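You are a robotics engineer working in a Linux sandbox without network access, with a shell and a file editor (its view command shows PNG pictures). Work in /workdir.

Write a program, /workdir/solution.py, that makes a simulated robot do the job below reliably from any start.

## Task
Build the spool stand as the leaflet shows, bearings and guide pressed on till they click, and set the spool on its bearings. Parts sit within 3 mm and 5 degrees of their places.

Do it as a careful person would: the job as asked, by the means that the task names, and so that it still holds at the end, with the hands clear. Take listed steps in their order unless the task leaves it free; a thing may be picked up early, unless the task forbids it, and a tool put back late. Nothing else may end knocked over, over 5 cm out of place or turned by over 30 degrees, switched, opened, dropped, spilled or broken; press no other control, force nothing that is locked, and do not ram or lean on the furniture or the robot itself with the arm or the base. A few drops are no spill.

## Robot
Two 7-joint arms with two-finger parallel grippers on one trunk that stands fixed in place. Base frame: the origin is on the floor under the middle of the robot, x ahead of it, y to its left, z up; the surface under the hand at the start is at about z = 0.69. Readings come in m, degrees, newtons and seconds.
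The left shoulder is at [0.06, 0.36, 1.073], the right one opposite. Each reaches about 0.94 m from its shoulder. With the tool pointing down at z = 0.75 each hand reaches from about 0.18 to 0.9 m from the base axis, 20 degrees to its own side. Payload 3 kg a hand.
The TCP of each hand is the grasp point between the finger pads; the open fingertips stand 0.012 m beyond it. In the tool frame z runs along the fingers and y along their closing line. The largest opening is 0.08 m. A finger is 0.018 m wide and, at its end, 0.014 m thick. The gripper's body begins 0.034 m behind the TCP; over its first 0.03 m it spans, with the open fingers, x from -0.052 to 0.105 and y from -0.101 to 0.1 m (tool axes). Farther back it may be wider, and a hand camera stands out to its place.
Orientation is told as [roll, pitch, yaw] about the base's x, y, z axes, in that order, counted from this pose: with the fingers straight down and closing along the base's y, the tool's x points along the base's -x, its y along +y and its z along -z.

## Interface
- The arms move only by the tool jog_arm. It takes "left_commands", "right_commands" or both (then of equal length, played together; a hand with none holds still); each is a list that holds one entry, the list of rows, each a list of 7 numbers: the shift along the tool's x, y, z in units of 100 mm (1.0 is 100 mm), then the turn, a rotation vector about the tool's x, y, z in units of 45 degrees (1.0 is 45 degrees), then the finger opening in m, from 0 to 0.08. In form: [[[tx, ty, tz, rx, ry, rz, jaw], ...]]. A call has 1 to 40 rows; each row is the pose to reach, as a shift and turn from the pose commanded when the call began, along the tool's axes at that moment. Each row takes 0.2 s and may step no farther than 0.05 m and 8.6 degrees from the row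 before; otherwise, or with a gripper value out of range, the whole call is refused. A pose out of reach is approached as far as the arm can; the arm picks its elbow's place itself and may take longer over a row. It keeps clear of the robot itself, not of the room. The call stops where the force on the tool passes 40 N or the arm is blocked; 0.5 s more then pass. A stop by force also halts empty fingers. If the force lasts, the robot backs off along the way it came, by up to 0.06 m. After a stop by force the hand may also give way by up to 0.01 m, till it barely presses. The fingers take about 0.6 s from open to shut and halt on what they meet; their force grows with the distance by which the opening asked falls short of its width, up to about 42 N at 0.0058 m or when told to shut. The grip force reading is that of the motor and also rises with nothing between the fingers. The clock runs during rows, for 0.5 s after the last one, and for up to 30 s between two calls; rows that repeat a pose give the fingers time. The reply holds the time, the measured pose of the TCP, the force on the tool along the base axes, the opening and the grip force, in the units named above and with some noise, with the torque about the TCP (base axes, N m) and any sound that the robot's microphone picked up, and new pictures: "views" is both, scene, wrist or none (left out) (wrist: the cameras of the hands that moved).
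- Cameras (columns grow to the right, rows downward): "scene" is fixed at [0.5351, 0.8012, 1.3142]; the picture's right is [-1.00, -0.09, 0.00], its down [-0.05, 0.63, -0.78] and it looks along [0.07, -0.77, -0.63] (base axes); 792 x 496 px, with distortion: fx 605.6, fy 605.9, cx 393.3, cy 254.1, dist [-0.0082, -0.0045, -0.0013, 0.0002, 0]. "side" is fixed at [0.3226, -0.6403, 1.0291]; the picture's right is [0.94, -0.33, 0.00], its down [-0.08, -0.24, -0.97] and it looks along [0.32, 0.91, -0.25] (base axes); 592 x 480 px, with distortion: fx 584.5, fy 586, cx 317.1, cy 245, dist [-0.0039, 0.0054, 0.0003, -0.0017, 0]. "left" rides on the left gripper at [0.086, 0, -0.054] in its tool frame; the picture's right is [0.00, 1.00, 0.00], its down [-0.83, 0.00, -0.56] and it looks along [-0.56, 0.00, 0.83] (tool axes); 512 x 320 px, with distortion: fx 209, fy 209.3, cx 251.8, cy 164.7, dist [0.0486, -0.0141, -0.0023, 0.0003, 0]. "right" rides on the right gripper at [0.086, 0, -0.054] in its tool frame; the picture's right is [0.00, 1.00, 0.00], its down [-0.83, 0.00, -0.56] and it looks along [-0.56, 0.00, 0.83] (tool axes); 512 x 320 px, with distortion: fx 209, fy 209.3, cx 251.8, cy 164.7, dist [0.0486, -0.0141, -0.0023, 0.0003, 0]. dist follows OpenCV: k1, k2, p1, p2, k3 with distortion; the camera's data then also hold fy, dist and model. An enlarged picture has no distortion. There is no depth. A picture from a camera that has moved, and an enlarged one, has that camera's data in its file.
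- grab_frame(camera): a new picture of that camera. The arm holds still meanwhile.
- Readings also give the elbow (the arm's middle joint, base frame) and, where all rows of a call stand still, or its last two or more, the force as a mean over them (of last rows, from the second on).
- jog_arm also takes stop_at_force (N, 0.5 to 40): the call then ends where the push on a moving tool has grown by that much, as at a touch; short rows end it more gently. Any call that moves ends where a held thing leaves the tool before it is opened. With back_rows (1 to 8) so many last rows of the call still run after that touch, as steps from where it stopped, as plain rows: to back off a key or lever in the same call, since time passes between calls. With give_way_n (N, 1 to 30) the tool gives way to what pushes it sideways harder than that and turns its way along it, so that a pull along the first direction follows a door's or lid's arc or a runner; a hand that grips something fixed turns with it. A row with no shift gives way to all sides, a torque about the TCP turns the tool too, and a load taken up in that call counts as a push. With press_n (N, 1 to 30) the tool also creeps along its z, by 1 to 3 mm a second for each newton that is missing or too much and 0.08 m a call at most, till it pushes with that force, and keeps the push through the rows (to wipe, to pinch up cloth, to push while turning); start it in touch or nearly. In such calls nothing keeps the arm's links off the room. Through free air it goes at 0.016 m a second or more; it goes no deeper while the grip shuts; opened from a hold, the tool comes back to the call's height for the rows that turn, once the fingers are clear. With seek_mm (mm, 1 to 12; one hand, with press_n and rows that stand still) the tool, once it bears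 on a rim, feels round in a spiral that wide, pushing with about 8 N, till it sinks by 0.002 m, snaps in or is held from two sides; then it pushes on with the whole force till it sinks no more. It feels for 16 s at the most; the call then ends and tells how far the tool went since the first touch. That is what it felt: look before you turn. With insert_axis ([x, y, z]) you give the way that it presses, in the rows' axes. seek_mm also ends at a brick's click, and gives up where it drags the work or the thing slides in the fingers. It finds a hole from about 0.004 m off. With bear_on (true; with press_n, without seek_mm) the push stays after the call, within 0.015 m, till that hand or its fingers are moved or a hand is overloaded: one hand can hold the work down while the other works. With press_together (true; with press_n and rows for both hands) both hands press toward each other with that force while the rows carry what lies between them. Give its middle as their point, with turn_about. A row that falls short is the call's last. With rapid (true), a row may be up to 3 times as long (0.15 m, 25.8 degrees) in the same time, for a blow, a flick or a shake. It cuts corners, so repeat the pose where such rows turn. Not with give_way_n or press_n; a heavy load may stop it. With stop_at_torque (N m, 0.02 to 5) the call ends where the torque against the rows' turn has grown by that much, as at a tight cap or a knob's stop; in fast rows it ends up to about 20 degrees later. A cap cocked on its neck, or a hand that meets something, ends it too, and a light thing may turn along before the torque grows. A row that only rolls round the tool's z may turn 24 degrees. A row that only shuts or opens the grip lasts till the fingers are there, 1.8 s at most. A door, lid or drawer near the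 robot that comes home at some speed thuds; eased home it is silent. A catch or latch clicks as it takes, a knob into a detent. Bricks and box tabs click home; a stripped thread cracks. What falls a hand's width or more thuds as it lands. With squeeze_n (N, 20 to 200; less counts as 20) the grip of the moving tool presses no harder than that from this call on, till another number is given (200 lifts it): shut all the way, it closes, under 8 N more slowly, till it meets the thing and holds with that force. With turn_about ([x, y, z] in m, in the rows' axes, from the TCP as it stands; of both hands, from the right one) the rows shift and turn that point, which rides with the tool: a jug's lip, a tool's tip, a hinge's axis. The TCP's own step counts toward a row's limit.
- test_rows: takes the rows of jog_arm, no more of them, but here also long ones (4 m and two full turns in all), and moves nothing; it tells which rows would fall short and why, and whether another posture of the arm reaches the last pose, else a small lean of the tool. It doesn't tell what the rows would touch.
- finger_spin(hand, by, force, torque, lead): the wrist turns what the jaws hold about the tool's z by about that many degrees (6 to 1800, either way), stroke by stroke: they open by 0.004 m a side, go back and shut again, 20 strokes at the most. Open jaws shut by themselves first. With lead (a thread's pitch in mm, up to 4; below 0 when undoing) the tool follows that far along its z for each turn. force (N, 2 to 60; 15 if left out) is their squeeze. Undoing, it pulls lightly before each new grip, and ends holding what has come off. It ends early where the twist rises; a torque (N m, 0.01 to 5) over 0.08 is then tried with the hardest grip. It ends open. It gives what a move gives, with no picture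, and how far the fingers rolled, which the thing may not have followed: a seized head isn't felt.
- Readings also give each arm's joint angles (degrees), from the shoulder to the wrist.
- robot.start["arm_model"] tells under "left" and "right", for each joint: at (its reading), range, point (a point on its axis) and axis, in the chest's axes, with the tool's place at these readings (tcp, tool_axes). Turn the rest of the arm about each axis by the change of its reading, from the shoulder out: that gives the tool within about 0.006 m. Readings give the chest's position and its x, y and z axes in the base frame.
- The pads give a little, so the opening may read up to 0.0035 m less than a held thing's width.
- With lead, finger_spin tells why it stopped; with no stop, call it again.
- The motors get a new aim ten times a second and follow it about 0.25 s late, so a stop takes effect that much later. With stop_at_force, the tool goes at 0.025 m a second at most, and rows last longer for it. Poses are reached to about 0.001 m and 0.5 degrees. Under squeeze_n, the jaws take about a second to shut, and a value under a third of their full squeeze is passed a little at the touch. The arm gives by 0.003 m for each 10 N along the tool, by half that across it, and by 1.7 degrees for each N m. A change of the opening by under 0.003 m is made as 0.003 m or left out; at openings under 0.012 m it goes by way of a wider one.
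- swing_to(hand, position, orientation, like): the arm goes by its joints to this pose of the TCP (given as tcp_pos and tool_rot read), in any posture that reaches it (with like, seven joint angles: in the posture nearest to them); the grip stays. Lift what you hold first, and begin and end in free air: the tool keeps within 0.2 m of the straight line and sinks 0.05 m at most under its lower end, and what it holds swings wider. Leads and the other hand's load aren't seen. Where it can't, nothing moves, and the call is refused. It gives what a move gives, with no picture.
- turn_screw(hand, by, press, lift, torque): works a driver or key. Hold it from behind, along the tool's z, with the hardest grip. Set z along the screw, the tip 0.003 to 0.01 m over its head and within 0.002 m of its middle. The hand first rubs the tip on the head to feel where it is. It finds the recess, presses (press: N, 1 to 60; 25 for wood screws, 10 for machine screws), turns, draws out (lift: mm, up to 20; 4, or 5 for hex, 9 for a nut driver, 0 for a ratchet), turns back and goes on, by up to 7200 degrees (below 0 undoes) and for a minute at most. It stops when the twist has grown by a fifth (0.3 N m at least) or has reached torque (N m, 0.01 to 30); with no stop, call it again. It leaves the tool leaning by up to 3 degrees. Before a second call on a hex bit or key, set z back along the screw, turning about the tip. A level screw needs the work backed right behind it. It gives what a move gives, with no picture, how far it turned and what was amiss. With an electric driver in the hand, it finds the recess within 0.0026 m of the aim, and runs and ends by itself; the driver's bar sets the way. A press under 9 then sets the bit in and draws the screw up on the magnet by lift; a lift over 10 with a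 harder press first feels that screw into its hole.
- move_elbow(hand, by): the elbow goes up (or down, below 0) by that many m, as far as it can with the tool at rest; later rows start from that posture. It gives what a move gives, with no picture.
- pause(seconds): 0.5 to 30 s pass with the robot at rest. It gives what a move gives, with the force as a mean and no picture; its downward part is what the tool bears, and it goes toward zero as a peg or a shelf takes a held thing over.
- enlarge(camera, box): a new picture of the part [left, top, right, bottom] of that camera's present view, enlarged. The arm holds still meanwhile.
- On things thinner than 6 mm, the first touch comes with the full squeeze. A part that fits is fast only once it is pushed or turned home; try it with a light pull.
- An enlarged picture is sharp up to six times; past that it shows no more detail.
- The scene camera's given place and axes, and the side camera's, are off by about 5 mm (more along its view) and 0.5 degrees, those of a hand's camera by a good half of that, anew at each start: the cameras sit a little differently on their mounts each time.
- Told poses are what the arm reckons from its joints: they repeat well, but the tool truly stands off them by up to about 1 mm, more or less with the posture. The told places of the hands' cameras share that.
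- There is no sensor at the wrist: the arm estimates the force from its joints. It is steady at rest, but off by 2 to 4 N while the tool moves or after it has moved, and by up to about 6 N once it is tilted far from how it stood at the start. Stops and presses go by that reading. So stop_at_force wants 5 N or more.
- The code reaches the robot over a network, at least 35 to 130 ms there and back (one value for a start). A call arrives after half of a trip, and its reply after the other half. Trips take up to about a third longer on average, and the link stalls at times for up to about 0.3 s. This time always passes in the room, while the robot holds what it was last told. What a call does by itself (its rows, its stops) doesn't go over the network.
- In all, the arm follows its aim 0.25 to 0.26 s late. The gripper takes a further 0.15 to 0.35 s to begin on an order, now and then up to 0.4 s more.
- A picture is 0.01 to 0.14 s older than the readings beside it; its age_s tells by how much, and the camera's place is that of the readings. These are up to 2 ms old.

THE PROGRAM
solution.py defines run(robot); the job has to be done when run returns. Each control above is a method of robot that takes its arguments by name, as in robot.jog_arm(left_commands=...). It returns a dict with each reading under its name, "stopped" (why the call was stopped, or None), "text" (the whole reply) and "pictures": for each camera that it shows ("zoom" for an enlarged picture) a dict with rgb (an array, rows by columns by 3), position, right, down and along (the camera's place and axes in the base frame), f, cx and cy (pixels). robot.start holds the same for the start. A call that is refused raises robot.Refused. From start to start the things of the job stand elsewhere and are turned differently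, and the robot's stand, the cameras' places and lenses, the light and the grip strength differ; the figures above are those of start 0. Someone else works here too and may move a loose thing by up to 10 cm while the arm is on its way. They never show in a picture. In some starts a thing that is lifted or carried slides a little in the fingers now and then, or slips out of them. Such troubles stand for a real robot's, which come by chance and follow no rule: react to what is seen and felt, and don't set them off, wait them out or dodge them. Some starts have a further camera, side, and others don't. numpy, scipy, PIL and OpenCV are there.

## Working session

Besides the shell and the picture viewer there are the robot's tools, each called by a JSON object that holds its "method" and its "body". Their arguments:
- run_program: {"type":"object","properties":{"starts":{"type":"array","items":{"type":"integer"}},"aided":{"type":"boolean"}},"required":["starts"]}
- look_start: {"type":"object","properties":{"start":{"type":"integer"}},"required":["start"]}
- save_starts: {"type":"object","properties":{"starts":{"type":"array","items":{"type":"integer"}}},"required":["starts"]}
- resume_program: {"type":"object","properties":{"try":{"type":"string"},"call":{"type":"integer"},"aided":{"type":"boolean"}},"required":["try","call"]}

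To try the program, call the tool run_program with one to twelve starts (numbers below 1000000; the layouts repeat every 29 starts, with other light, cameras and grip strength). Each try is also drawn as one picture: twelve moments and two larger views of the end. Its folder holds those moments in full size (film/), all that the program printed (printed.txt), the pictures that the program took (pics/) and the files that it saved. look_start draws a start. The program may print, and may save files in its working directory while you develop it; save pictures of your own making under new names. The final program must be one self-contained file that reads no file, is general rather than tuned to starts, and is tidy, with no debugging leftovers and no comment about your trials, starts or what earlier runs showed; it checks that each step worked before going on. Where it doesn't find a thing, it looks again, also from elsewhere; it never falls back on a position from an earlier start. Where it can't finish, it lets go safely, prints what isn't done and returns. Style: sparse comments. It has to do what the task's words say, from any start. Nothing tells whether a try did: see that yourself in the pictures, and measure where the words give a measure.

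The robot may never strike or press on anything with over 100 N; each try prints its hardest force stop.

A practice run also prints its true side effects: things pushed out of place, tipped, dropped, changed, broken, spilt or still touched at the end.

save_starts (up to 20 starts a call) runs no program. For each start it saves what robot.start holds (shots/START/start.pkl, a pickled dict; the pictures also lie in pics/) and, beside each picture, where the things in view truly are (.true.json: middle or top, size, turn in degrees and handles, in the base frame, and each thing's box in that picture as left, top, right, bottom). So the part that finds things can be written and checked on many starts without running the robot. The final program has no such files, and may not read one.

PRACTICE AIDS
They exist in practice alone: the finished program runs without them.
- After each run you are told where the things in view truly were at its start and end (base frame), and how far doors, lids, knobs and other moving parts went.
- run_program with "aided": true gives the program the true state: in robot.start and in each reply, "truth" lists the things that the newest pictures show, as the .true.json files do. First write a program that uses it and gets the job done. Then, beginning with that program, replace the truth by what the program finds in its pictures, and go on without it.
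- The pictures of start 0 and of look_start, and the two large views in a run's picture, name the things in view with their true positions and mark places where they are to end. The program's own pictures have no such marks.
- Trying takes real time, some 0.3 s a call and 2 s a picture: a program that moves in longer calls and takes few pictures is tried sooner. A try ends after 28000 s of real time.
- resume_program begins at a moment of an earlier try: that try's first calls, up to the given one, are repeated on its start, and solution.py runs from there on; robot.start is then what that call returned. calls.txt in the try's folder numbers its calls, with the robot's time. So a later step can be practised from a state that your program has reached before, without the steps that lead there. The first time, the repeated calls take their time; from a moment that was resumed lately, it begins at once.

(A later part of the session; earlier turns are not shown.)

```bash
cd /workdir; cat src/f_hands.py
```

```text
# ---------------------------------------------------------------- looking, reaching, picking, pressing

AGREEMENT = {"base": 0.35, "frame": 0.45, "bearing": 0.55, "guide": 0.3, "spool": 0.3, "toppled spool": 0.55}


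def round_grasps(middle, depth):
    """Grasps from all round on an upright cylinder, whose middle comes this far beyond the TCP."""
    return [hold(middle, yaw, lean) @ shift(0.0075 * np.sin(np.radians(lean)), 0, -depth)
            for lean in (0, 7, 14, 22, 30, 37) for yaw in range(0, 360, 15)]


def tools_for(thing, grasps, jaw):
    """Tool poses for grasps on a thing; where its pose is unsure, nearly level ones are levelled and kept off the table."""
    tools, tips = [thing.level @ grasp for grasp in grasps], grid(0.01, 0, 0, step=0.01) + (0, jaw / 2 + 0.015, 0.012)
    for k, tool in enumerate(tools if thing.askew and thing.kind != "frame" else ()):
        slope = np.degrees(np.arcsin(tool[2, 1].clip(-1, 1)))
        if abs(slope) < 8:
            tool = shift(*tool[:3, 3]) @ turn(np.cross(UP, tool[:3, 1]), slope) @ pose(tool[:3, :3])
            tools[k] = raised(tool, np.clip(TABLE - put(tool, tips)[:, 2].min(), 0, 0.004))
    return tools


def fit_bearing(picture, guess, spans, slack):
    """Like fit, after a search within these spans. The metal may look brighter or darker than the even seal."""
    offsets = grid(*spans, step=0.6 * MM)
    score = contrast(picture, BEARING, guess, offsets)
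    if score.max() < 0.4:
        return guess, 0.0
    at, plain = guess @ shift(*offsets[score > score.max() - 0.04].mean(0)), copy.copy(picture)
    light, plain.hidden, fits = cv2.GaussianBlur(picture.rgb.mean(-1), None, 0.7), 0 * picture.hidden, []
    seal = np.median(picture.sample(picture.project(put(at, circle(0.0076, 24) @ [X, Y])), light))
    for full in (200, 70, 25):
        plain.rgb = np.dstack([20 + 600 * (abs(light - seal) / full).clip(0, 1)] * 3)
        fits.append(fit(plain, BEARING, at, slack, 0.0015))
    return max(fits, key=lambda f: f[1])


def any_bearing(picture, near, reach):
    """Like fit_bearing, for one that may lie tilted or at another height."""
    view, offsets = unit(near - picture.camera[:3, 3]), grid(reach, reach, 0, step=0.8 * MM)
    guesses = [twist(np.r_[near + view * deeper, np.radians(tilt)]) for deeper in (-0.012, -0.005, 0.002, 0.009)
               for tilt in grid(30, 30, 0, step=10) if np.linalg.norm(tilt) < 35]
    guesses.sort(key=lambda at: -contrast(picture, BEARING, at, offsets).max())
    fits = [fit_bearing(picture, at, (reach, reach, 0), (0.003, 0.003, 0.003, 8, 8, 0)) for at in guesses[:6]]
    return max(fits, key=lambda f: f[1] - 0.002 * tilt_of(f[0]))


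def fit_flange(picture, guess, reach):
    """Like fit, for a toppled spool: its dark hub is sought first, then its height and tilt."""
    offsets = grid(reach, reach, 0, step=0.002)
    hub = put(guess, offsets[contrast(picture, FLANGE, guess, offsets, 0.003).argmax()] + UP * 0.023)
    view = unit(hub - picture.camera[:3, 3])
    guesses = [twist(np.r_[hub - view * nearer, np.radians(tilt)]) @ shift(0, 0, -0.023)
               for nearer in (0, 0.02, 0.04) for tilt in grid(40, 40, 0, step=20)]
    return max((fit(picture, FLANGE, at, (0.008, 0.008, 0.008, 10, 10, 0), 0.01) for at in [guess, *guesses]), key=lambda f: f[1])


class Missing(Trouble):
    """A close look did not show a thing where it was expected."""


class NoRoom(Trouble):
    """A hand cannot get at a place."""


class Hands:
    def __init__(self, robot):
        readings = dict(robot.start)
        self.arms = self.left, self.right = Arm(robot, "left", readings), Arm(robot, "right", readings)
        self.room, self.mishaps = Room(), (Trouble, robot.Refused, ValueError)

    def costs(self, arm, poses, jaw, skip=(), least=0.003):
        """Low for tool poses that are good to come down on: clear, well within reach and upright."""
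        poses = np.array(poses)
        gaps = self.room.clearance(arm, [drawn_off(p, h) for h in (0, 0.025, 0.05) for p in poses], jaw, skip)
        gaps = gaps.reshape(3, -1).min(0)
        q, _, room = arm.solve(poses)
        cost = (180 - tilt_of(poses) + 0.02 * abs(q[:, 6] - arm.read("joint angles")[6])
                + 1.2 * (18 - room).clip(0) + 3000 * (0.013 - gaps).clip(0))
        return np.where(gaps < least, np.inf, cost)

    def best(self, arm, poses, jaw, skip=()):
        costs = self.costs(arm, poses, jaw, skip)
        if np.isinf(costs.min()):
            raise NoRoom(f"the {arm.name} hand has no room there")
        return int(costs.argmin())

    def detours(self, arm, track):
        """Bent versions of a track; first those that carry the load over bare table, well within its edges."""
        along = np.linspace(0, np.pi, len(track))
        aside = np.cross(UP, unit((track[-1] - track[0])[:3, 3] * (1, 1, 0)))
        ways = np.array([track[:, :3, 3] + np.outer(a * np.sin(along) + b * np.sin(2 * along), aside)
                         for a, b in grid(0.2, 0.08, step=0.04)])
        room = 0.03 + np.ptp(CLOUDS[arm.load.kind], axis=0).max() / 2
        risk = ((room - self.room.distance(ways, self.room.things)).clip(0) + 3 * (room + 0.03 - inset(self.room.top, ways)).clip(0)
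                + 3 * (np.linalg.norm((ways - arm.shoulder)[..., :2], axis=-1) - 0.76).clip(0))
        lengths = np.linalg.norm(np.diff(ways, axis=1), axis=-1)
        order = np.argsort((lengths * (1 + 60 * (risk[:, 1:] + risk[:, :-1]))).sum(1))
        return [np.array([pose(p[:3, :3], place) for p, place in zip(track, way)]) for way in ways[order[:2]]]

    def over_things(self, arm, track, jaw):
        """The track at heights that clear everything, or None. A load is kept low."""
        track, ends = track.copy(), track[[0, -1], 2, 3]
        heights, count = track[:, 2, 3], np.arange(len(track))
        if arm.load:
            heights[:] = TABLE + 0.02 - (track[:, 2, :3] @ arm.load.cloud.T).min(1)
        else:
            heights[:] = heights.clip(np.clip(ends[1], TABLE + 0.044, 0.9))
        heights[[0, -1]] = heights[[0, -1]].clip(ends)
        while heights.max() < 1.14:
            heights[:] = (heights - 0.018 * abs(count - count[:, None])).max(1)
            low = self.room.clearance(arm, track, jaw, passing=True) < (0.011 if arm.load else 0.017)
            if not low.any():
                return track
            heights[low] += 0.012

    def travel(self, arm, target, jaw=None):
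        straight, jaw = arm.track(target), arm.jaw if arm.load or jaw is None else jaw
        tracks = self.detours(arm, straight) + [straight] if arm.load else [straight]
        for track in (self.over_things(arm, track, max(arm.width, jaw)) for track in tracks):
            if track is not None:
                if jaw != arm.jaw:
                    arm.feel(track[0], step=0.03)
                    arm.jaw = jaw
                return arm.move(*track, target)
        raise NoRoom(f"the {arm.name} arm finds no clear way")

    def photo(self, arm, points=None, margin=0):
        picture = arm.photo(points, margin)
        for holder in self.arms:
            if holder.load:
                picture.hide(put(holder.pose, holder.load.cloud))
        return picture

    def see(self, arm, thing, reach=0.012):
        """Corrects the pose of a resting thing from a close picture, and returns the picture."""
        shape, guess, least = SHAPES[thing.kind], thing.level, AGREEMENT[thing.kind]
        picture = self.photo(arm, shape.points(guess), reach + 0.004)
        hidden, askew = picture.hidden.copy(), thing.askew
        for part in thing.parts:
            picture.hide(put(guess, part.cloud))
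        if thing.kind == "bearing":
            at, share = fit_bearing(picture, guess, (reach, reach, 0), (0.002, 0.002, 0, 0, 0, 0))
            if share < 0.75:
                tilted, more = any_bearing(picture, guess[:3, 3], reach)
                if more > share + 0.1:
                    at, share, askew = tilted, more, True
        elif shape is FLANGE:
            at, share = fit_flange(picture, guess, reach)
        elif askew:
            others = [shift(*by * reach) @ guess for by in grid(2, 2, 2 if thing.kind == "spool" else 1, step=1)]
            at, share = fit_near(picture, shape, guess, (0.003, 0.003, 0.003, 3, 3, 3), reach / 2, others)
        else:
            at, share = fit_level(picture, shape, guess, reach)
        if share < least:
            raise Missing(f"the {thing.kind} is not where it was")
        thing.at, thing.askew, picture.hidden = at, askew, hidden
        return picture

    def look_down(self, arm, point, far):
        tools = [hold((*point[:2], TABLE), yaw, lean) @ shift(0, 0, -far) for lean in (0, 20, 40) for yaw in range(0, 360, 30)]
        self.travel(arm, tools[self.best(arm, tools, OPEN)], OPEN)

    def examine(self, thing):
        """Finds a frame's or the guide's pose afresh from above, however it lies. Returns the picture."""
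        arm, middle = self.left, thing.cloud.mean(0)
        self.look_down(arm, middle, 0.17)
        picture = self.photo(arm, grid(0.085, 0.085, 0, step=0.085) + middle)
        for other in self.room.things:
            for part in other.parts:
                picture.hide(put(other.at, part.cloud))
            if other.kind in (thing.kind, "leaflet") and other is not thing:
                picture.hide(other.cloud)
        at, share = any_pose(picture, thing.kind)
        if share < AGREEMENT[thing.kind]:
            raise Missing(f"the {thing.kind} is not to be made out")
        thing.at, thing.height = at, at[2, 3]
        return picture

    def see_load(self, arm, eye=None):
        """Corrects the pose of what the hand holds, by its own camera or another arm's. The pads keep it square."""
        load, shape = arm.load, SHAPES[arm.load.kind]
        picture = (eye or arm).photo(shape.points(arm.pose @ load.at), 0.012)
        hand = arm.pose if eye else picture.hand
        if load.kind == "bearing":
            square = turn("z", bearing_of(load.at[1, :3]))
            at, share = fit_bearing(picture, hand @ load.at @ square, (0.0006, 0.006, 0.006), (MM, 0.003, 0.003, 4, 0, 0))
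            at = at @ inv(square)
        else:
            across, (span, turns) = abs(load.at[1, :3]), (0.024, [0]) if load.kind == "spool" else (0.016, [-15, 0, 15])
            slid = [hand @ shift(*by) @ turn("y", a) @ load.at for by in grid(span, 0, span, step=0.008) for a in turns]
            slack = np.r_[0.003 - 0.002 * across, 1 + 2.5 * across]
            at, share = fit_near(picture, shape, hand @ load.at, slack, 0.007, slid)
        if share < AGREEMENT[load.kind]:
            raise Trouble(f"the {load.kind} does not sit as it should in the {arm.name} hand")
        load.at = inv(hand) @ at

    def lower(self, arm, target, force=10, step=0.004):
        """Goes down, slowly at the end, until it touches. Returns how far above the target the hand ends."""
        near = between(target, arm.aim, 0.004 / max(apart(target, arm.aim)[0], 0.004))
        arm.play(stepped([arm.aim, near], step) + stepped([near, target, target], MM), stop_at_force=force)
        return arm.pose[2, 3] - target[2, 3]

    def pick(self, arm, thing, grasps, jaw, widths):
        """Takes a thing by the best of these grasps (in the thing's axes) and lifts it."""
        for _ in range(2):
            k = self.best(arm, tools_for(thing, grasps, jaw), jaw, [thing])
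            tool = tools_for(thing, grasps, jaw)[k]
            hover = thing.cloud[:, 2].max() + 0.03 - tool[2, 3]
            self.travel(arm, drawn_off(tool, hover), jaw)
            self.see(arm, thing)
            tool = tools_for(thing, grasps, jaw)[k]
            if np.isfinite(self.costs(arm, [tool], jaw, [thing])):
                break
        else:
            raise NoRoom(f"the {arm.name} hand has no room at the {thing.kind}")
        arm.move(drawn_off(tool, hover - 0.008))
        if self.lower(arm, tool) > 0.0025:
            raise Trouble(f"the fingers touched something on their way to the {thing.kind}")
        arm.take(thing.kind, tool @ inv(grasps[k]), *widths)
        self.room.things.remove(thing)
        arm.feel(raised(arm.aim, 0.025), step=0.006)

    def hand_over(self, giver, taker, grasp, jaw, widths, release):
        kind, at = giver.load.kind, giver.pose @ giver.load.at
        ready = at @ grasp @ shift(0, 0, -0.09)
        if apart(taker.aim, ready)[0] > 0.05:
            self.travel(taker, ready, jaw)
        taker.jaw = jaw
        taker.move(ready, at @ grasp @ shift(0, 0, -0.04))
        taker.feel(at @ grasp, step=0.005, stop_at_force=10)
        taker.take(kind, at, *widths)
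        giver.grip(release)
        giver.move(giver.aim @ shift(0, 0, -0.09), step=0.02)

    def let_go(self, arm, jaw, rise=0.03):
        arm.grip(jaw)
        arm.feel(drawn_off(arm.aim, rise), step=0.01)

    def set_down(self, arm, places, skip=()):
        """Puts the load at the best of these poses."""
        jaw, tools = min(arm.width + 0.016, OPEN), [at @ inv(arm.load.at) for at in places]
        k = self.best(arm, [raised(tool, 0.008) for tool in tools], jaw, skip)
        self.travel(arm, raised(tools[k], 0.02))
        self.lower(arm, raised(tools[k], -0.012), 6, 0.0015)
        self.room.things.append(Thing(arm.load.kind, places[k], tilt_of(places[k]) > 1))
        self.let_go(arm, jaw)

    def push_down(self, tool, force):
        """Pushes the left hand down to a pose with this force. Returns how far above it the hand stays."""
        beyond = 0.004 + force * 0.0006
        return self.lower(self.left, raised(tool, -beyond), force, MM) - beyond

    def press(self, top, yaws, jaw, force, thing):
        """Presses on a point of a thing with the fingertips."""
        arm, tools = self.left, [hold(top + UP * 0.012, yaw) for yaw in yaws]
        tool = tools[self.best(arm, tools, jaw, [thing])]
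        self.travel(arm, raised(tool, 0.03), jaw)
        arm.move(raised(tool, 0.011), step=0.005)
        left_over = self.push_down(tool, force)
        arm.feel(raised(tool, 0.03), step=0.01)
        return left_over
```

```bash
cd /workdir; sed -n 1,350p src/h_job.py
```

```text
# ---------------------------------------------------------------- finding the things and getting them ready

REST = {"left": hold((0.45, 0.5, 1.0), 0), "right": hold((0.42, -0.48, 1.02), 0)}
OVERVIEW = {"left": np.array([0.52, 0.24, 1.06]), "right": np.array([0.52, -0.12, 1.06])}
OTHER_VIEWS = ((0, 0, 0), (0, 0.08, 0), (0.04, -0.06, -0.02), (-0.03, 0.16, 0.02))
SPOTS = grid(0.25, 0.5, 0, step=0.01) + (0.65, 0.3, TABLE)


def frame_grasps(s):
    """The three holds that stand a lying frame up: by its waist's edges, by one end, and by its faces from above."""
    return (facing(-s * X, -UP, (0, 0.010, 0.0095)), facing(-s * Y, -s * X, (s * 0.05, 0.004, 0)),
            facing(-s * X, -Y, (-s * 0.016, 0.0205, 0)))


def edge_grasps(x, y, yaws=(0, 180), leans=(0, 20, -20, 40)):
    """Grasps across a frame's plate, which may slope a little between the fingers."""
    return [shift(x, y, 0) @ turn("x", slope) @ hold((0, 0, 0), yaw, lean) @ shift(0, 0, -0.0095 - abs(slope) * 0.00012)
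            for slope in (0, 17, -17) for yaw in yaws for lean in leans]


def rescue_grasps(kind):
    """Sets of grasps for a part that lies anyhow, each with its opening and a cost."""
    if kind == "guide":
        def sets(lean, offset):
            grasp = shift(offset, 0, EYE) @ hold((0, 0, 0), 180, -lean)
            return [[turn("z", a) @ grasp @ flip for a in (b, b + 180) for flip in (np.eye(4), FLIP)] for b in (0, 90)]
        return [(grasps, 0.036, cost) for lean, offset, cost in ((48, 0.0095, 0), (90, 0.0075, 70), (0, 0, 70))
                for grasps in sets(lean, offset)]
    faces = [flat(x, y, 0, yaw) @ facing(X, -Y, (0, 0.003, 0)) @ flip for x, y in ((0, 0.01), (-0.048, 0.012), (0.048, 0.012))
             for yaw in range(0, 360, 30) for flip in (np.eye(4), FLIP)]
    waist, lobes = edge_grasps(0, 0.01), edge_grasps(-PIN_X, 0.025) + edge_grasps(PIN_X, 0.025)
    pins = [g for pin in PINS for g in round_grasps(pin + UP * 0.0095, 0.0085)]
    return [(waist + [OVER @ g for g in waist], 0.036, 0), (lobes + [OVER @ g for g in lobes], 0.066, 10), (pins, 0.036, 5),
            (faces, 0.04, 10)]


def bearing_gaps(picture, at):
    """For each pin of a frame at this pose, how far its bearing stands off its seat; None where there is none."""
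    seats = [at @ shift(*pin + UP * BEARING_TOP) for pin in PINS]
    fits = [fit_bearing(picture, seat @ shift(0, 0, 0.003), (0.001, 0.001, 0.005), (0.0003, 0.0003, 0.002, 0, 0, 0)) for seat in seats]
    return [(inv(seat) @ at)[2, 3] if share > AGREEMENT["bearing"] else None for seat, (at, share) in zip(seats, fits)]


class Bench(Hands):
    def __init__(self, robot):
        super().__init__(robot)
        self.built, self.fitted, self.troubled, self.views = {}, False, False, itertools.cycle(OTHER_VIEWS)

    @property
    def base(self):
        return self.room.one("base")

    @property
    def seat(self):
        return self.base.level @ shift(SLOT_X, 0, SPOOL_HEIGHT)

    def calibrate(self):
        for arm in self.arms:
            self.travel(arm, hold(OVERVIEW[arm.name] + (0.04, 0, -0.02), 0, 15))
            arm.calibrate()

    def overview(self):
        offset, pictures = next(self.views), []
        for arm in self.arms:
            self.travel(arm, hold(OVERVIEW[arm.name] + offset, 0), OPEN)
        for arm in self.arms:
            pictures.append(self.photo(arm))
            white = white_point(pictures[-1])
            pictures[-1].rgb, arm.white = (pictures[-1].rgb / white).astype(np.float32), arm.white * white
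        return Survey(pictures)

    def look_round(self, closely=False):
        """Finds all things afresh; closely, also such as have fallen."""
        room, survey = self.room, self.overview()
        away = [part.kind for part in (*self.built.values(), self.left.load) if part]
        if room.top is None or survey.top.volume > room.top.volume:
            room.top = survey.top
        last_step = "guide" in self.built
        heights = (0.07, CRADLED, 0.088, BASE_HEIGHT + SPOOL_HEIGHT) if last_step else (CRADLED,)
        spools = [] if "spool" in away else survey.spool(*heights)
        loaded = last_step and any(apart(spool.at, self.seat)[0] < 0.05 for spool in spools)
        cradles = room.all("cradle") or [Thing("cradle", raised(spool.level, -CRADLED)) for spool in spools]
        for spool in spools:
            spool.askew = last_step
        things = [survey.hide(thing) for thing in spools + cradles] + (survey.leaflet() or room.all("leaflet"))
        if last_step and not spools and "spool" not in away:
            things += survey.toppled_spool()
        bases = room.all("base") if loaded else survey.base() or room.all("base")
        for base in bases:
            base.parts = self.built.values()
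            if not loaded:
                self.orient(base)
            for part in base.parts:
                survey.hide(Thing(part.kind, base.at @ part.at))
        things += bases + survey.frames(2 - away.count("frame"))
        boards = survey.board() or room.all("board")
        if "guide" not in away:
            things += survey.guide(bearing_of(boards[0].at[:3, 0]) if boards else -90)
        for board in boards:
            pegs = [board.at @ shift(x, 0, ON_PEG) for x in PEGS]
            things += [Thing("bearing", at) for at in pegs if room.distance(at[:3, 3], things) > 0.02] + [board]
        room.things = things
        for guide in room.all("guide"):
            try:
                self.see(min(self.arms, key=lambda arm: apart(arm.aim, guide.at)[0]), guide)
                guide.askew |= room.distance(guide.place, boards) > 0.015
            except Missing:
                guide.askew = True
        self.travel(self.right, REST["right"])
        for thing in sorted(room.all("frame", "guide"), key=lambda thing: thing.askew):
            if not self.left.load and (thing.askew or closely and thing.kind == "frame"):
                self.make_out(thing)
        if closely and room.all("frame"):
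            self.find_bearings()

    def orient(self, base):
        """Tells the base's two ends apart; once parts hide its holes, by how it stood before."""
        picture = self.photo(self.right if self.left.load else self.left, BASE.points(base.at), 0.015)
        ends = [base.level, base.level @ FLIP]
        if self.built:
            ends = [min(ends, key=lambda at: apart(at, self.base.at)[1])]
        fits = [fit(picture, BASE, at, (0.005, 0.005, 0, 0, 0, 3), 0.008) for at in ends]
        base.at = max(fits, key=lambda f: f[1])[0]

    def find_bearings(self):
        """Adds the bearings that lie about, from steep, enlarged pictures of the whole table."""
        room, arm, offset = self.room, self.left, next(self.views) * np.array([1, 0.4, 0])
        for y, x in itertools.product((0.76, 0.52, 0.28, 0.04, -0.2), (0.54, 0.68, 0.82)):
            spots = grid(0.075, 0.125, 0, step=MM) + (x, y, TABLE + 0.012)
            spots = spots[inset(room.top, spots) > 0]
            if len(spots) < 100:
                continue
            way = (x, y, 1.0) + offset - arm.shoulder
            way[:2] *= min(1, 0.66 / np.linalg.norm(way[:2]))
            self.travel(arm, hold(arm.shoulder + way, 0), OPEN)
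            picture = self.photo(arm, spots[::50], 0.012)
            for thing in room.all("leaflet"):
                picture.hide(thing.cloud)
            for part in self.built.values():
                picture.hide(put(self.base.at, part.cloud))
            for frame, pin in itertools.product(room.all("frame"), PINS):
                picture.hide(put(frame.at, drum(0.007, 0.011, 0.019) + pin))
            spots = spots[picture.shows(picture.project(spots), 10)]
            score = contrast(picture, BEARING, np.eye(4), spots) if len(spots) else np.zeros(1)
            while score.max() > 0.5:
                spot = spots[score.argmax()]
                score[np.linalg.norm(spots - spot, axis=1) < 0.012] = 0
                self.add_bearing(picture, picture.project(spot))

    def add_bearing(self, picture, pixel):
        room = self.room
        for kinds, height in ((["base"], BASE_HEIGHT), (["frame"], PLATE), (["board"], BOARD_HEIGHT), ([], 0)):
            place = picture.on_level(pixel, TABLE + height + BEARING_HEIGHT)
            if room.distance(place, room.all(*kinds)) < 0.006:
                break
        near = {bearing: np.linalg.norm((bearing.place - place)[:2]) for bearing in room.all("bearing")}
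        if min(near.values(), default=1) > 0.012:
            room.things = [thing for thing in room.things if near.get(thing, 1) > 0.021] + [Thing("bearing", shift(*place))]

    def make_out(self, thing):
        """Examines a part, and tells whether it is askew. A frame that hides its bearings lies on them."""
        picture = self.examine(thing)
        if thing.kind == "guide":
            thing.askew = tilt_of(thing.at) > 6
            if self.room.distance(thing.place, self.room.all("base", "board", "frame")) > 0.015:
                thing.height = TABLE
            return
        if put(inv(thing.at), picture.camera[:3, 3])[2] < 0:
            thing.at = thing.at @ OVER
        thing.height = TABLE + PLATE / 2
        thing.askew = tilt_of(thing.at) > 4 or thing.place[2] > thing.height + 0.004
        if thing.askew and self.fitted and bearing_gaps(picture, thing.at) == [None, None]:
            thing.at = thing.at @ OVER

    def shortfall(self, spots, edge, reach, *keep_off):
        """By how much spots lack the room from the table's edge, the nearness and the distances from things."""
        lacks = [edge - inset(self.room.top, spots), np.linalg.norm((spots - self.left.shoulder)[:, :2], axis=1) - reach]
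        lacks += [far - self.room.distance(spots, things) for far, things in keep_off]
        return np.linalg.norm(np.clip(lacks, 0, None), axis=0)

    def workplaces(self):
        spots = SPOTS[SPOTS[:, 1] < 0.33]
        lack = self.shortfall(spots, 0.11, 0.68, (0.19, self.room.all("spool", "leaflet", "guide")), (0.14, self.room.all("board")))
        return spots[lack < lack.min() + 0.003]

    def base_way(self):
        """Where the base will be on its way to the nearest place to work on it."""
        base, goals = self.base, self.workplaces()
        way = min((goals - base.place) * (1, 1, 0), key=np.linalg.norm) * (not self.built)
        return [Thing("base", shift(*way * t) @ base.at) for t in np.linspace(0, 1, 6)]

    def put_spool_away(self, arm):
        """Stands the spool on the nearest free spot; the right hand takes it back to the cradle."""
        if arm is self.right:
            cradle = self.room.one("cradle")
            places = [cradle.at @ flat(0, 0, CRADLED, yaw) @ turn("y", roll) for yaw in (0, 180) for roll in range(0, 360, 10)]
            return self.set_down(arm, places, [cradle])
        now = arm.pose @ arm.load.at
        lack = self.shortfall(SPOTS, 0.09, 0.68, (0.09, self.room.things))
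        spot = SPOTS[(lack + 0.01 * np.linalg.norm(SPOTS - now[:3, 3], axis=1)).argmin()]
        level = facing(unit(np.cross(now[:3, 1] * (1, 1, 0), UP)), UP, spot + UP * 0.07)
        self.set_down(arm, [level @ turn("y", roll) for roll in range(0, 360, 10)])

    def stand_spool(self, arm):
        """Stands a spool that is held by its wall on its rim, and draws the finger out of its hub."""
        spots = SPOTS[(np.round(SPOTS[:, :2] / 0.01) % 4 == 0).all(1)]
        lack = self.shortfall(spots, 0.11, 0.9, (0.11, self.room.things)) + 0.1 * np.linalg.norm(spots - arm.aim[:3, 3], axis=1)
        places = [flat(*spot + UP * 0.07, yaw) for spot in spots[np.argsort(lack)[:40]] for yaw in range(0, 360, 30)]
        grasp = inv(arm.load.at)
        tools = [at @ turn("z", 90) @ turn("y", -90) @ turn("z", -bearing_of(grasp[:3, 3])) @ grasp for at in places]
        costs = sum(self.costs(arm, [raised(tool, 0.008) @ shift(0, 0, -back) for tool in tools], OPEN) for back in (0, 0.07))
        if np.isinf(costs.min()):
            raise NoRoom("there is no room to stand the spool up")
        k = (costs + 1000 * np.repeat(np.sort(lack)[:40], 12)).argmin()
        self.travel(arm, raised(tools[k], 0.02))
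        self.lower(arm, raised(tools[k], -0.012), 6, 0.0015)
        self.room.things.append(Thing("spool", places[k], askew=True))
        arm.grip(0.07)
        arm.move(arm.aim @ shift(0, 0, -0.07), step=0.01)

    def put_away(self, arm):
        """Sets what the hand holds on a free spot, as near its proper way up as it can."""
        load = arm.load
        if load.kind == "spool":
            return self.put_spool_away(arm)
        if load.kind == "toppled spool":
            return self.stand_spool(arm)
        room = 0.07 if load.kind == "bearing" else 0.13
        lack = self.shortfall(SPOTS, 0.095, 0.68, (1.45 * room, self.base_way()), (room, self.room.things))
        lack += 3 * (np.linalg.norm((SPOTS - arm.shoulder)[:, :2], axis=1) - 0.87).clip(0)
        spot = SPOTS[(lack + 0.01 * np.linalg.norm(SPOTS - self.base.place, axis=1)).argmin()]
        slopes = [turn(axis, angle * sign) for angle in (35, 50) for axis in "xy" for sign in (1, -1)]
        for stance in [np.eye(4), *(slopes if load.kind == "frame" else ()), pose((arm.pose @ load.at)[:3, :3])]:
            cloud = put(stance, CLOUDS[load.kind])
            places = [flat(*spot, yaw) @ shift(*-cloud.mean(0)[:2], -cloud[:, 2].min()) @ stance for yaw in range(0, 360, 15)]
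            if load.kind == "frame" and tilt_of(stance) < 1:
                places = [at for at in places if arm.solve([at @ frame_grasps(s)[0] for s in (-1, 1)])[2].min() > 22] or places
            with contextlib.suppress(NoRoom):
                return self.set_down(arm, places)
        self.set_down(arm, [raised(at, 0.02) for at in places])

    def nudge(self, thing):
        """Pushes a thing that no grasp reaches toward the open."""
        arm, cloud, others = self.left, thing.cloud, [other for other in self.room.things if other is not thing]
        middle = np.r_[cloud.mean(0)[:2], max(TABLE, cloud[:, 2].min() - MM) + 0.015]

        def lack(way):
            return sum((self.shortfall(cloud + way * far, 0.06, 0.72, (0.12, others)) ** 4).mean() for far in (0.015, 0.03, 0.05))

        for way in sorted(map(heading, range(0, 360, 15)), key=lack):
            back = ((cloud - middle) @ way)[abs((cloud - middle) @ np.cross(UP, way)) < 0.015].min()
            tools = [hold(middle + way * (back - 0.02), yaw) for yaw in range(0, 360, 30)]
            costs = self.costs(arm, tools, 0, least=MM)
            costs += sum(self.costs(arm, [shift(*way * far) @ tool for tool in tools], 0, [thing]) for far in (0.03, 0.06))
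            if np.isfinite(costs.min()):
                self.travel(arm, raised(tools[costs.argmin()], 0.04), 0)
                self.lower(arm, tools[costs.argmin()], 6)
                arm.feel(shift(*way * 0.06) @ arm.aim, step=0.005, stop_at_force=10)
                arm.feel(raised(arm.aim, 0.04), step=0.01)
                thing.at = shift(*way * 0.05) @ thing.at
                return
        raise NoRoom(f"there is no getting at the {thing.kind}")

    def move_aside(self, thing):
        """Picks up a frame or the guide by any grasp and puts it on a free spot."""
        arm, sets = self.left, rescue_grasps(thing.kind)
        grasps, jaw, _ = min(sets, key=lambda s: self.costs(arm, tools_for(thing, *s[:2]), s[1], [thing]).min() + s[2])
        try:
            self.pick(arm, thing, grasps, jaw, (0.004, jaw - 0.008))
        except NoRoom:
            self.nudge(thing)
            self.make_out(thing)
            return thing
        self.put_away(arm)
        moved = self.room.things[-1]
        if thing.askew or moved.askew:
            self.make_out(moved)
        return moved

    def waist_grasps(self, frame, s):
        if tilt_of(frame.level) < 90:
            return [frame_grasps(s)[0]]
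        return [OVER @ g for g in edge_grasps(0, 0.01, [90 + 90 * s], [0])]

    def clear_frames(self):
        """Moves the frames aside that are in the base's way or hard to get at."""
        for frame in sorted(self.room.all("frame"), key=lambda frame: (-frame.place[2] * frame.askew, -frame.place[1])):
            for _ in range(2):
                cost = max(self.costs(self.left, [frame.level @ g for g in self.waist_grasps(frame, s)], 0.036, [frame]).min()
                           for s in (-1, 1))
                propped = frame.askew and tilt_of(frame.at) < 150
                if propped or cost > 12 or self.room.distance(frame.cloud, self.base_way()).min() < 0.06:
                    frame = self.move_aside(frame)
                if not propped:
                    break

    def place_base(self):
        arm = self.left
        for _ in range(6):
            base, goals = self.base, self.workplaces()
            if self.built or np.linalg.norm((goals - base.place)[:, :2], axis=1).min() < 0.025:
                return
            hook, way = plan_tow(self.room, arm, goals)
            self.travel(arm, raised(base.level @ hook, 0.025), OPEN)
            self.see(arm, base)
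            arm.move(raised(base.level @ hook, 0.004), step=0.008)
            if self.lower(arm, raised(base.level @ hook, -0.007), 6, MM) > 0.006:
                raise Trouble("the finger missed the base's slot")
            arm.feel(shift(*way) @ arm.aim, step=0.005, stop_at_force=18)
            arm.feel(raised(arm.aim, 0.03), step=0.01)
            self.look_round(self.fitted)
        raise Trouble("the base does not come within reach")

    def back_off(self, arm):
        if arm.load:
            arm.feel(raised(arm.aim, 0.02), step=0.005)
        elif arm.aim[2, 3] < 0.95:
            arm.grip(min(OPEN, arm.width + 0.012))
            arm.feel(arm.aim @ shift(0, 0, -0.06), step=0.015)
        arm.lift_elbow()

    def recover(self, keep_load):
        self.troubled = True
        for arm in self.arms:
            self.back_off(arm)
        if self.right.load:
            if self.right.load.kind == "frame":
                return
            self.travel(self.left, REST["left"])
            self.put_away(self.right)
        self.travel(self.right, REST["right"])
        if self.left.load and not keep_load:
            self.put_away(self.left)
        self.look_round(closely=not self.left.load)


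# ---------------------------------------------------------------- the job

FRAME_FOOT = facing(X, Y, (0, 0, 0))
FRAME_MEETING, SPOOL_MEETING = hold((0.70, 0.24, 0.84), 260, -45), flat(0.66, 0.08, 0.9, 90)
INTO_SLOT = ((-2.5, 1, 1.4, 12, 5), (-2.5, 1, 2.4, 6, 5), (-2.5, 1, 3.4, 0, 5), (-2.5, -2, 3.8, 0, 5), (-2.5, 0.5, 4, 0, 5),
             (2.4, 0.5, 4, 0, 4), (2.4, 0.5, 5, 0, 0))
INTO_SOCKET = ((1.6, 1.6, 1.4, 12, 12), (1.6, 1.6, 2.4, 6, 6), (1.6, 1.6, 3.4, 0, 4), (1.6, 1.6, 4.9, 0, 0))
TRIES = 14


def leaning(corner, roll, pitch):
    """A part's pose, in the axes of its hole, when it leans on a corner of its foot."""
```

```bash
cd /workdir; sed -n 350,680p src/h_job.py; cat src/z_run.py
```

```text
    """A part's pose, in the axes of its hole, when it leans on a corner of its foot."""
    return shift(*corner) @ turn("x", -np.sign(corner[1]) * roll) @ turn("y", np.sign(corner[0]) * pitch) @ shift(*-corner)


def frame_corner(s):
    return np.array([-s * 0.06, PLATE / 2, 0])


def spool_grasp(lean):
    return turn("y", lean / 2) @ hold((0, 0, 0.047), 0, lean / 2)


class Job(Bench):
    def fetch_bearing(self):
        """Takes the nearest bearing; first those that are not on a peg."""
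        def pegged(bearing):
            return abs(bearing.height - PEG_LEVEL) < 1e-6

        for bearing in sorted(self.room.all("bearing"), key=lambda b: (not b.askew, pegged(b), -b.place[1])):
            grasps = round_grasps(-0.0035 * UP, 0.008 if pegged(bearing) else 0.0098)
            if not pegged(bearing):
                grasps += [grasp @ shift(x, 0, 0) for x in (-0.0035, 0.0035) for grasp in grasps[:72]]
            try:
                return self.pick(self.left, bearing, grasps, 0.04, (0.017, 0.024))
            except NoRoom:
                continue
            except Missing:
                self.room.things.remove(bearing)
        for bearing in itertools.filterfalse(pegged, self.room.all("bearing")):
            self.nudge(bearing)
        raise Trouble("no loose bearing is to be had")

    def set_bearing(self, frame, pin):
        """After a miss it tries further along the camera's view, where the picture tells least."""
        arm = self.left

        def tool(yaw, height, along=0):
            at = frame.level @ flat(*pin + UP * (PIN_TOP + BEARING_HEIGHT + height), yaw) @ inv(arm.load.at)
            return shift(*heading(bearing_of(at[:3, 0])) * along) @ at

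        yaw = 30 * self.best(arm, [tool(yaw, 0) for yaw in range(0, 360, 30)], 0.034, [frame])
        self.travel(arm, tool(yaw, 0.012))
        for along in (0, 0.0012, -0.0012, 0.0024, -0.0024):
            self.see_load(arm)
            self.see(arm, frame)
            arm.move(tool(yaw, 0.002, along), step=0.003)
            if self.lower(arm, tool(yaw, -0.005, along), 8, MM) < 0.0025:
                return self.let_go(arm, 0.034, 0.015)
            arm.move(tool(yaw, 0.012), step=0.004)
        raise Trouble("the bearing does not go onto its pin")

    def check_pins(self, frame):
        """The gaps of a frame's bearings. A bearing that lies cocked on a pin is noted as a loose one."""
        arm, tools = self.left, [raised(frame.level @ frame_grasps(s)[0], 0.05) for s in (-1, 1)]
        self.travel(arm, tools[self.best(arm, tools, OPEN)], OPEN)
        picture = self.see(arm, frame)
        gaps = bearing_gaps(picture, frame.at)
        frame.points = frame_cloud([gap is not None for gap in gaps])
        for pin in (put(frame.level, pin + UP * 0.016) for pin, gap in zip(PINS, gaps) if gap is None and self.troubled):
            at, share = any_bearing(picture, pin, 0.012)
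            if share > AGREEMENT["bearing"]:
                twins = [bearing for bearing in self.room.all("bearing") if apart(bearing.at, at)[0] < 0.018]
                self.room.things = [thing for thing in self.room.things if thing not in twins] + [Thing("bearing", at, askew=True)]
        return gaps

    def fit_bearings(self, frame):
        """Each bearing is pressed at least once: one that has merely dropped onto its pin looks seated."""
        for again in range(4):
            gaps = self.check_pins(frame)
            if again and all(gap is not None and gap < 0.0012 for gap in gaps):
                return
            for pin, gap in zip(PINS, gaps):
                if gap is None:
                    self.fetch_bearing()
                    frame.points = np.concatenate([frame.points, CLOUDS["bearing"] + pin + UP * BEARING_TOP])
                    self.set_bearing(frame, pin)
                if not again or gap is None or gap >= 0.0012:
                    self.press(put(frame.level, pin + UP * BEARING_TOP), range(0, 360, 30), 0.012, 34, frame)
        raise Trouble("the bearings do not go home")

    def insert_cost(self, hole, corner, pitch, grasp):
        tools = [self.base.level @ hole @ at @ grasp for at in (np.eye(4), leaning(corner, 12, pitch))]
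        return self.costs(self.left, tools, 0.03, [self.base]).clip(0, 500).sum()

    def insert(self, hole, foot, corner, pitch, moves):
        """Corner first: it dips into the hole till it touches; then the moves draw it against the walls and stand it up.

        A move gives mm beyond the hole's corner, mm below the touch, roll and pitch. Where they jam, the moves are
        repeated higher up. Returns how deep the part then goes."""
        arm, sign = self.left, np.sign(corner)

        def tool(dx, dy, depth, roll=0, tip=0):
            at = shift(*np.array([sign[0] * dx, sign[1] * dy, -depth]) * MM) @ leaning(corner, roll, tip)
            return self.base.level @ hole @ at @ inv(arm.load.at @ foot)

        arm.move(tool(-2.5, -2.5, -12, 12, pitch), step=0.004)
        touch = 4 - self.lower(arm, tool(-2.5, -2.5, 4, 12, pitch), 6, MM) / MM
        way = [np.linspace(a, b, 5)[1:] for a, b in zip([(-2.5, -2.5, 0, 12, pitch), *moves], moves)]
        for level in (touch, touch - 2):
            if not arm.feel(*(tool(*move + (0, 0, level, 0, 0)) for move in np.concatenate(way)), step=MM, stop_at_force=25):
                break
        return 0.008 - self.lower(arm, tool(moves[-1][0] - 0.5, moves[-1][1] - 0.5, 8), 8, MM)

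    def fetch_frame(self, hole):
        """Fits a frame's bearings, lifts it and passes it to the right hand."""
        left, right = self.arms
        if not self.room.all("frame"):
            raise Trouble("no loose frame is in sight")
        frame = min(self.room.all("frame"), key=lambda frame: (not frame.askew, frame.place[1]))
        if not frame.askew:
            self.fit_bearings(frame)
        self.fitted = True
        s = min((-1, 1), key=lambda s: self.insert_cost(hole, frame_corner(s), 5, inv(FRAME_FOOT) @ frame_grasps(s)[2]))
        waist, end = frame_grasps(s)[:2] if tilt_of(frame.level) < 90 else (OVER @ g for g in frame_grasps(-s)[:2])
        self.pick(left, frame, self.waist_grasps(frame, s), 0.036, (0.015, 0.025))
        self.travel(left, FRAME_MEETING @ inv(waist) @ inv(left.load.at))
        self.see_load(left)
        self.hand_over(left, right, end, 0.03, (0.004, 0.011), 0.036)

    def pass_frame_back(self):
        """The right hand turns the frame for the left one to take upright. Half-way, the left camera sees its face."""
        left, right = self.arms
        faces = frame_grasps(np.sign(inv(right.load.at)[0, 3]))[2]
        left.move(FRAME_MEETING @ shift(0, 0, -0.09))
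        right.move(FRAME_MEETING @ inv(faces) @ turn("x", -36) @ inv(right.load.at))
        self.see_load(right, left)
        right.move(FRAME_MEETING @ inv(faces) @ inv(right.load.at))
        self.hand_over(right, left, faces, 0.03, (0.004, 0.011), 0.03)
        self.travel(right, REST["right"])

    def stand_frame(self, hole):
        arm = self.left
        if not (arm.load or self.right.load):
            self.clear_frames()
            self.place_base()
            self.fetch_frame(hole)
        if not arm.load:
            self.pass_frame_back()
        for _ in range(3):
            self.travel(arm, self.base.level @ raised(hole, 0.016) @ inv(arm.load.at @ FRAME_FOOT))
            self.see_load(arm)
            self.see(arm, self.base)
            if self.insert(hole, FRAME_FOOT, frame_corner(-np.sign(arm.load.at[0, 0])), 5, INTO_SLOT) > 0.0045:
                arm.feel(raised(arm.aim, 0.003), step=0.003)
                return self.let_go(arm, 0.022, 0.045)
        raise Trouble("the frame does not go into its slot")

    def build_side(self, side):
        """A press on the frame's waist tells whether it is in its slot; one that stands proud is set in anew."""
        arm, hole = self.left, flat(SLOT_X, side * SLOT_Y, 0, 90 - 90 * side)
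        seat = raised(hole, -SLOT_DEPTH) @ inv(FRAME_FOOT)
        for frame in self.room.all("frame"):
            off = inv(self.base.level @ seat) @ frame.at
            if off[1, 1] > 0.9 and np.linalg.norm(off[:3, 3]) < 0.018:
                self.room.things.remove(frame)
                self.built[side] = Thing("frame", seat)
        for _ in range(3):
            if side not in self.built:
                self.stand_frame(hole)
                self.built[side] = Thing("frame", seat)
            self.see(arm, self.base)
            yaw = bearing_of(self.base.at[:3, 0])
            proud = self.press(put(self.base.level @ seat, 0.02 * Y), (yaw, yaw + 180), 0, 15, self.base)
            if abs(proud) < 0.002:
                self.fitted = False
                return
            del self.built[side]
            if proud < 0:
                break
            self.room.things.append(Thing("frame", self.base.level @ raised(seat, proud), askew=True))
            self.pick(arm, self.room.things[-1], [shift(0, MM, 0) @ frame_grasps(s)[2] for s in (-1, 1)], 0.024, (0.004, 0.011))
        raise Trouble("the frame does not sit in its slot")

    def feel_foot(self, beside):
        """The camera sees the held guide edge-on; a touch on the base tells how far along that view its foot is."""
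        arm = self.left
        self.travel(arm, self.base.level @ raised(beside, 0.016) @ inv(arm.load.at))
        self.see_load(arm)
        self.see(arm, self.base)
        tool = self.base.level @ beside @ inv(arm.load.at)
        longer = self.lower(arm, raised(tool, -0.012), 6, MM) - 0.012
        view = arm.load.place - arm.mount[:3, 3]
        arm.load.at = shift(*view * longer / -(tool[2, :3] @ view)) @ arm.load.at
        arm.feel(raised(arm.aim, 0.006), step=0.004)

    def stand_guide(self):
        arm = self.left
        if not arm.load:
            guide = self.room.one("guide")
            for _ in range(5):
                guide = self.move_aside(guide) if guide.askew else guide
            grasps = [hold((0, 0, 0.062), yaw, lean) for yaw in (90, -90) for lean in range(0, 41, 5)]
            self.pick(arm, guide, grasps, 0.034, (0.006, 0.013))
        holes = [flat(SOCKET_X, 0, 0, yaw) for yaw in (0, 180)]
        corners = np.array(list(itertools.product((-0.005, 0.005), (-0.005, 0.005), [0])))
        hole, corner = min(itertools.product(holes, corners), key=lambda way: self.insert_cost(*way, 12, inv(arm.load.at)))
        near_side = np.sign(put(inv(self.base.level @ hole), arm.shoulder)[1])
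        for _ in range(4):
            self.feel_foot(hole @ shift(0, -0.016 * near_side, 0))
            depth = self.insert(hole, np.eye(4), corner, 12, INTO_SOCKET)
            if depth > 0.0025:
                self.built["guide"] = Thing("guide", shift(SOCKET_X, 0, -SOCKET_DEPTH))
                self.push_down(raised(arm.aim, depth - SOCKET_DEPTH), 34)
                return self.let_go(arm, 0.03, 0.04)
        raise Trouble("the guide does not go into its socket")

    def plant_guide(self):
        arm = self.left
        if "guide" not in self.built:
            arm.sounds = ""
            self.stand_guide()
        if "snap" not in arm.sounds:
            top = put(self.base.level, (SOCKET_X, 0, EYE + 0.011 - SOCKET_DEPTH))
            if abs(self.press(top, range(0, 360, 30), 0, 38, self.base)) > 0.002:
                del self.built["guide"]
                raise Trouble("the guide does not click home")

    def fetch_spool(self):
        left, right = self.arms
        spool, widths = self.room.one("spool"), (0.04, 0.05)
        grasps = [spool_grasp(lean) @ flip for lean in range(-50, 51, 5) for flip in (np.eye(4), FLIP)]
        grasps += [flip @ turn("y", roll) @ spool_grasp(30) for roll in (30, 40, 50) for flip in (np.eye(4), FLIP)]
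        costs = [self.costs(arm, [spool.level @ g for g in grasps], OPEN, [spool]).min() for arm in self.arms]
        if costs[0] < max(costs[1], 60):
            return self.pick(left, spool, grasps, OPEN, widths)
        self.travel(left, REST["left"])
        self.pick(right, spool, grasps, OPEN, widths)
        self.travel(right, SPOOL_MEETING @ turn("y", -50) @ spool_grasp(0))
        self.see_load(right)
        at = right.pose @ right.load.at
        wanted = pose(SPOOL_MEETING[:3, :3], at[:3, 3]) @ turn("y", 50) @ spool_grasp(0) @ FLIP
        self.hand_over(right, left, inv(at) @ wanted, OPEN, widths, OPEN)
        self.travel(right, REST["right"])

    def raise_spool(self, spool):
        """Takes a toppled spool by the wall between its hub and its rim."""
        grasps = [turn("z", a) @ hold((0, 0.048, 0.006), yaw) for a in range(0, 360, 20) for yaw in (0, 180)]
        arm = self.left if np.linalg.norm((spool.place - self.left.shoulder)[:2]) < 0.7 or spool.place[1] > 0.1 else self.right
        other = self.right if arm is self.left else self.left
        self.travel(other, REST[other.name])
        self.look_down(arm, spool.place, 0.21)
        self.see(arm, spool, 0.07)
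        self.pick(arm, spool, grasps, 0.07, (0.034, 0.047))
        self.stand_spool(arm)
        self.travel(self.right, REST["right"])

    def spool_seated(self):
        arm, spool, seat = self.left, self.room.one("spool"), self.seat
        if apart(spool.at, seat)[0] > 0.05:
            return False
        views = [raised(seat @ spool_grasp(lean) @ flip, 0.06) for lean in (0, 20, -20) for flip in (np.eye(4), FLIP)]
        self.travel(arm, min(views, key=lambda view: self.costs(arm, [view], OPEN)[0] + apart(view, arm.aim)[1]), OPEN)
        self.see(arm, spool)
        off = inv(seat) @ spool.at
        return (abs(off[:3, 3]) < (0.012, 0.008, 0.006)).all() and abs(off[1, 1]) > np.cos(np.radians(5))

    def lower_spool(self):
        """One flange first, which pushes its frame upright, as the frames can lean inward."""
        arm = self.left
        seats = [flat(SLOT_X, 0, SPOOL_HEIGHT, yaw) @ turn("y", roll) for yaw in (0, 180) for roll in range(-180, 180, 10)]
        seat = seats[self.best(arm, [self.base.level @ at @ inv(arm.load.at) for at in seats], OPEN, [self.base])]

        def tool(side, out, up, roll=0):
            pivot = np.array([SLOT_X, side * 0.023, 0.025])
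            tilt = shift(*pivot + (0, side * out * MM, up * MM)) @ turn("x", -side * roll) @ shift(*-pivot)
            return self.base.level @ tilt @ seat @ inv(arm.load.at)

        views = [tool(side, 130, 20) @ shift(0.04, 0, 0) for side in (1, -1)]
        views.sort(key=lambda view: self.costs(arm, [view], arm.width)[0] + 100 * apart(view, arm.aim)[0])
        for side in (1, -1, 1):
            self.travel(arm, views[0])
            self.see_load(arm)
            if np.linalg.norm(arm.load.place) > 0.063:
                raise Trouble("the spool has slid out to the fingertips")
            self.see(arm, self.base)
            self.travel(arm, tool(side, -4, 30, 12))
            arm.feel(tool(side, -4, 7.5, 12), tool(side, 3.5, 7.5, 12), tool(side, 3.5, 7.5), tool(side, 0.5, 5), step=0.0015)
            if self.lower(arm, tool(side, 0.3, -7), 7, MM) < 0.0145:
                self.room.things.append(Thing("spool", arm.pose @ arm.load.at, askew=True))
                return self.let_go(arm, OPEN, 0.05)
            arm.feel(tool(side, 0, 40), step=0.005)
        raise Trouble("the spool does not go between the frames")

    def load_spool(self):
        for spool in self.room.all("toppled spool"):
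            self.raise_spool(spool)
        if not self.left.load:
            if self.spool_seated():
                return
            self.fetch_spool()
        self.lower_spool()
        if not self.spool_seated():
            raise Trouble("the spool does not rest on its bearings")

    def attempt(self, name, step):
        trouble = None
        for _ in range(TRIES):
            try:
                if trouble:
                    load = self.left.load
                    self.recover(isinstance(trouble, Missing) and load and load.kind != "bearing")
                step()
                return True
            except self.mishaps as why:
                trouble = why
                print(f"{name}: {why}")
        return False

    def withdraw(self):
        for arm in self.arms:
            with contextlib.suppress(*self.mishaps):
                self.back_off(arm)
            with contextlib.suppress(*self.mishaps):
                if arm.load:
                    self.put_away(arm)
            with contextlib.suppress(*self.mishaps):
                if arm.load:
                    self.lower(arm, raised(arm.aim, TABLE - put(arm.pose, arm.load.cloud)[:, 2].min() - 0.01), 6)
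                    self.let_go(arm, min(OPEN, arm.width + 0.016))
                self.travel(arm, REST[arm.name])

    def work(self):
        steps = [("finding the parts", lambda: (self.calibrate(), self.look_round())),
                 ("the first frame", lambda: self.build_side(1)), ("the second frame", lambda: self.build_side(-1)),
                 ("the guide", self.plant_guide), ("the spool", self.load_spool)]
        while steps and self.attempt(*steps[0]):
            del steps[0]
        self.withdraw()
        print("Not done: " + ", ".join(name for name, _ in steps) if steps else "The stand is built and carries the spool.")


def run(robot):
    Job(robot).work()
```

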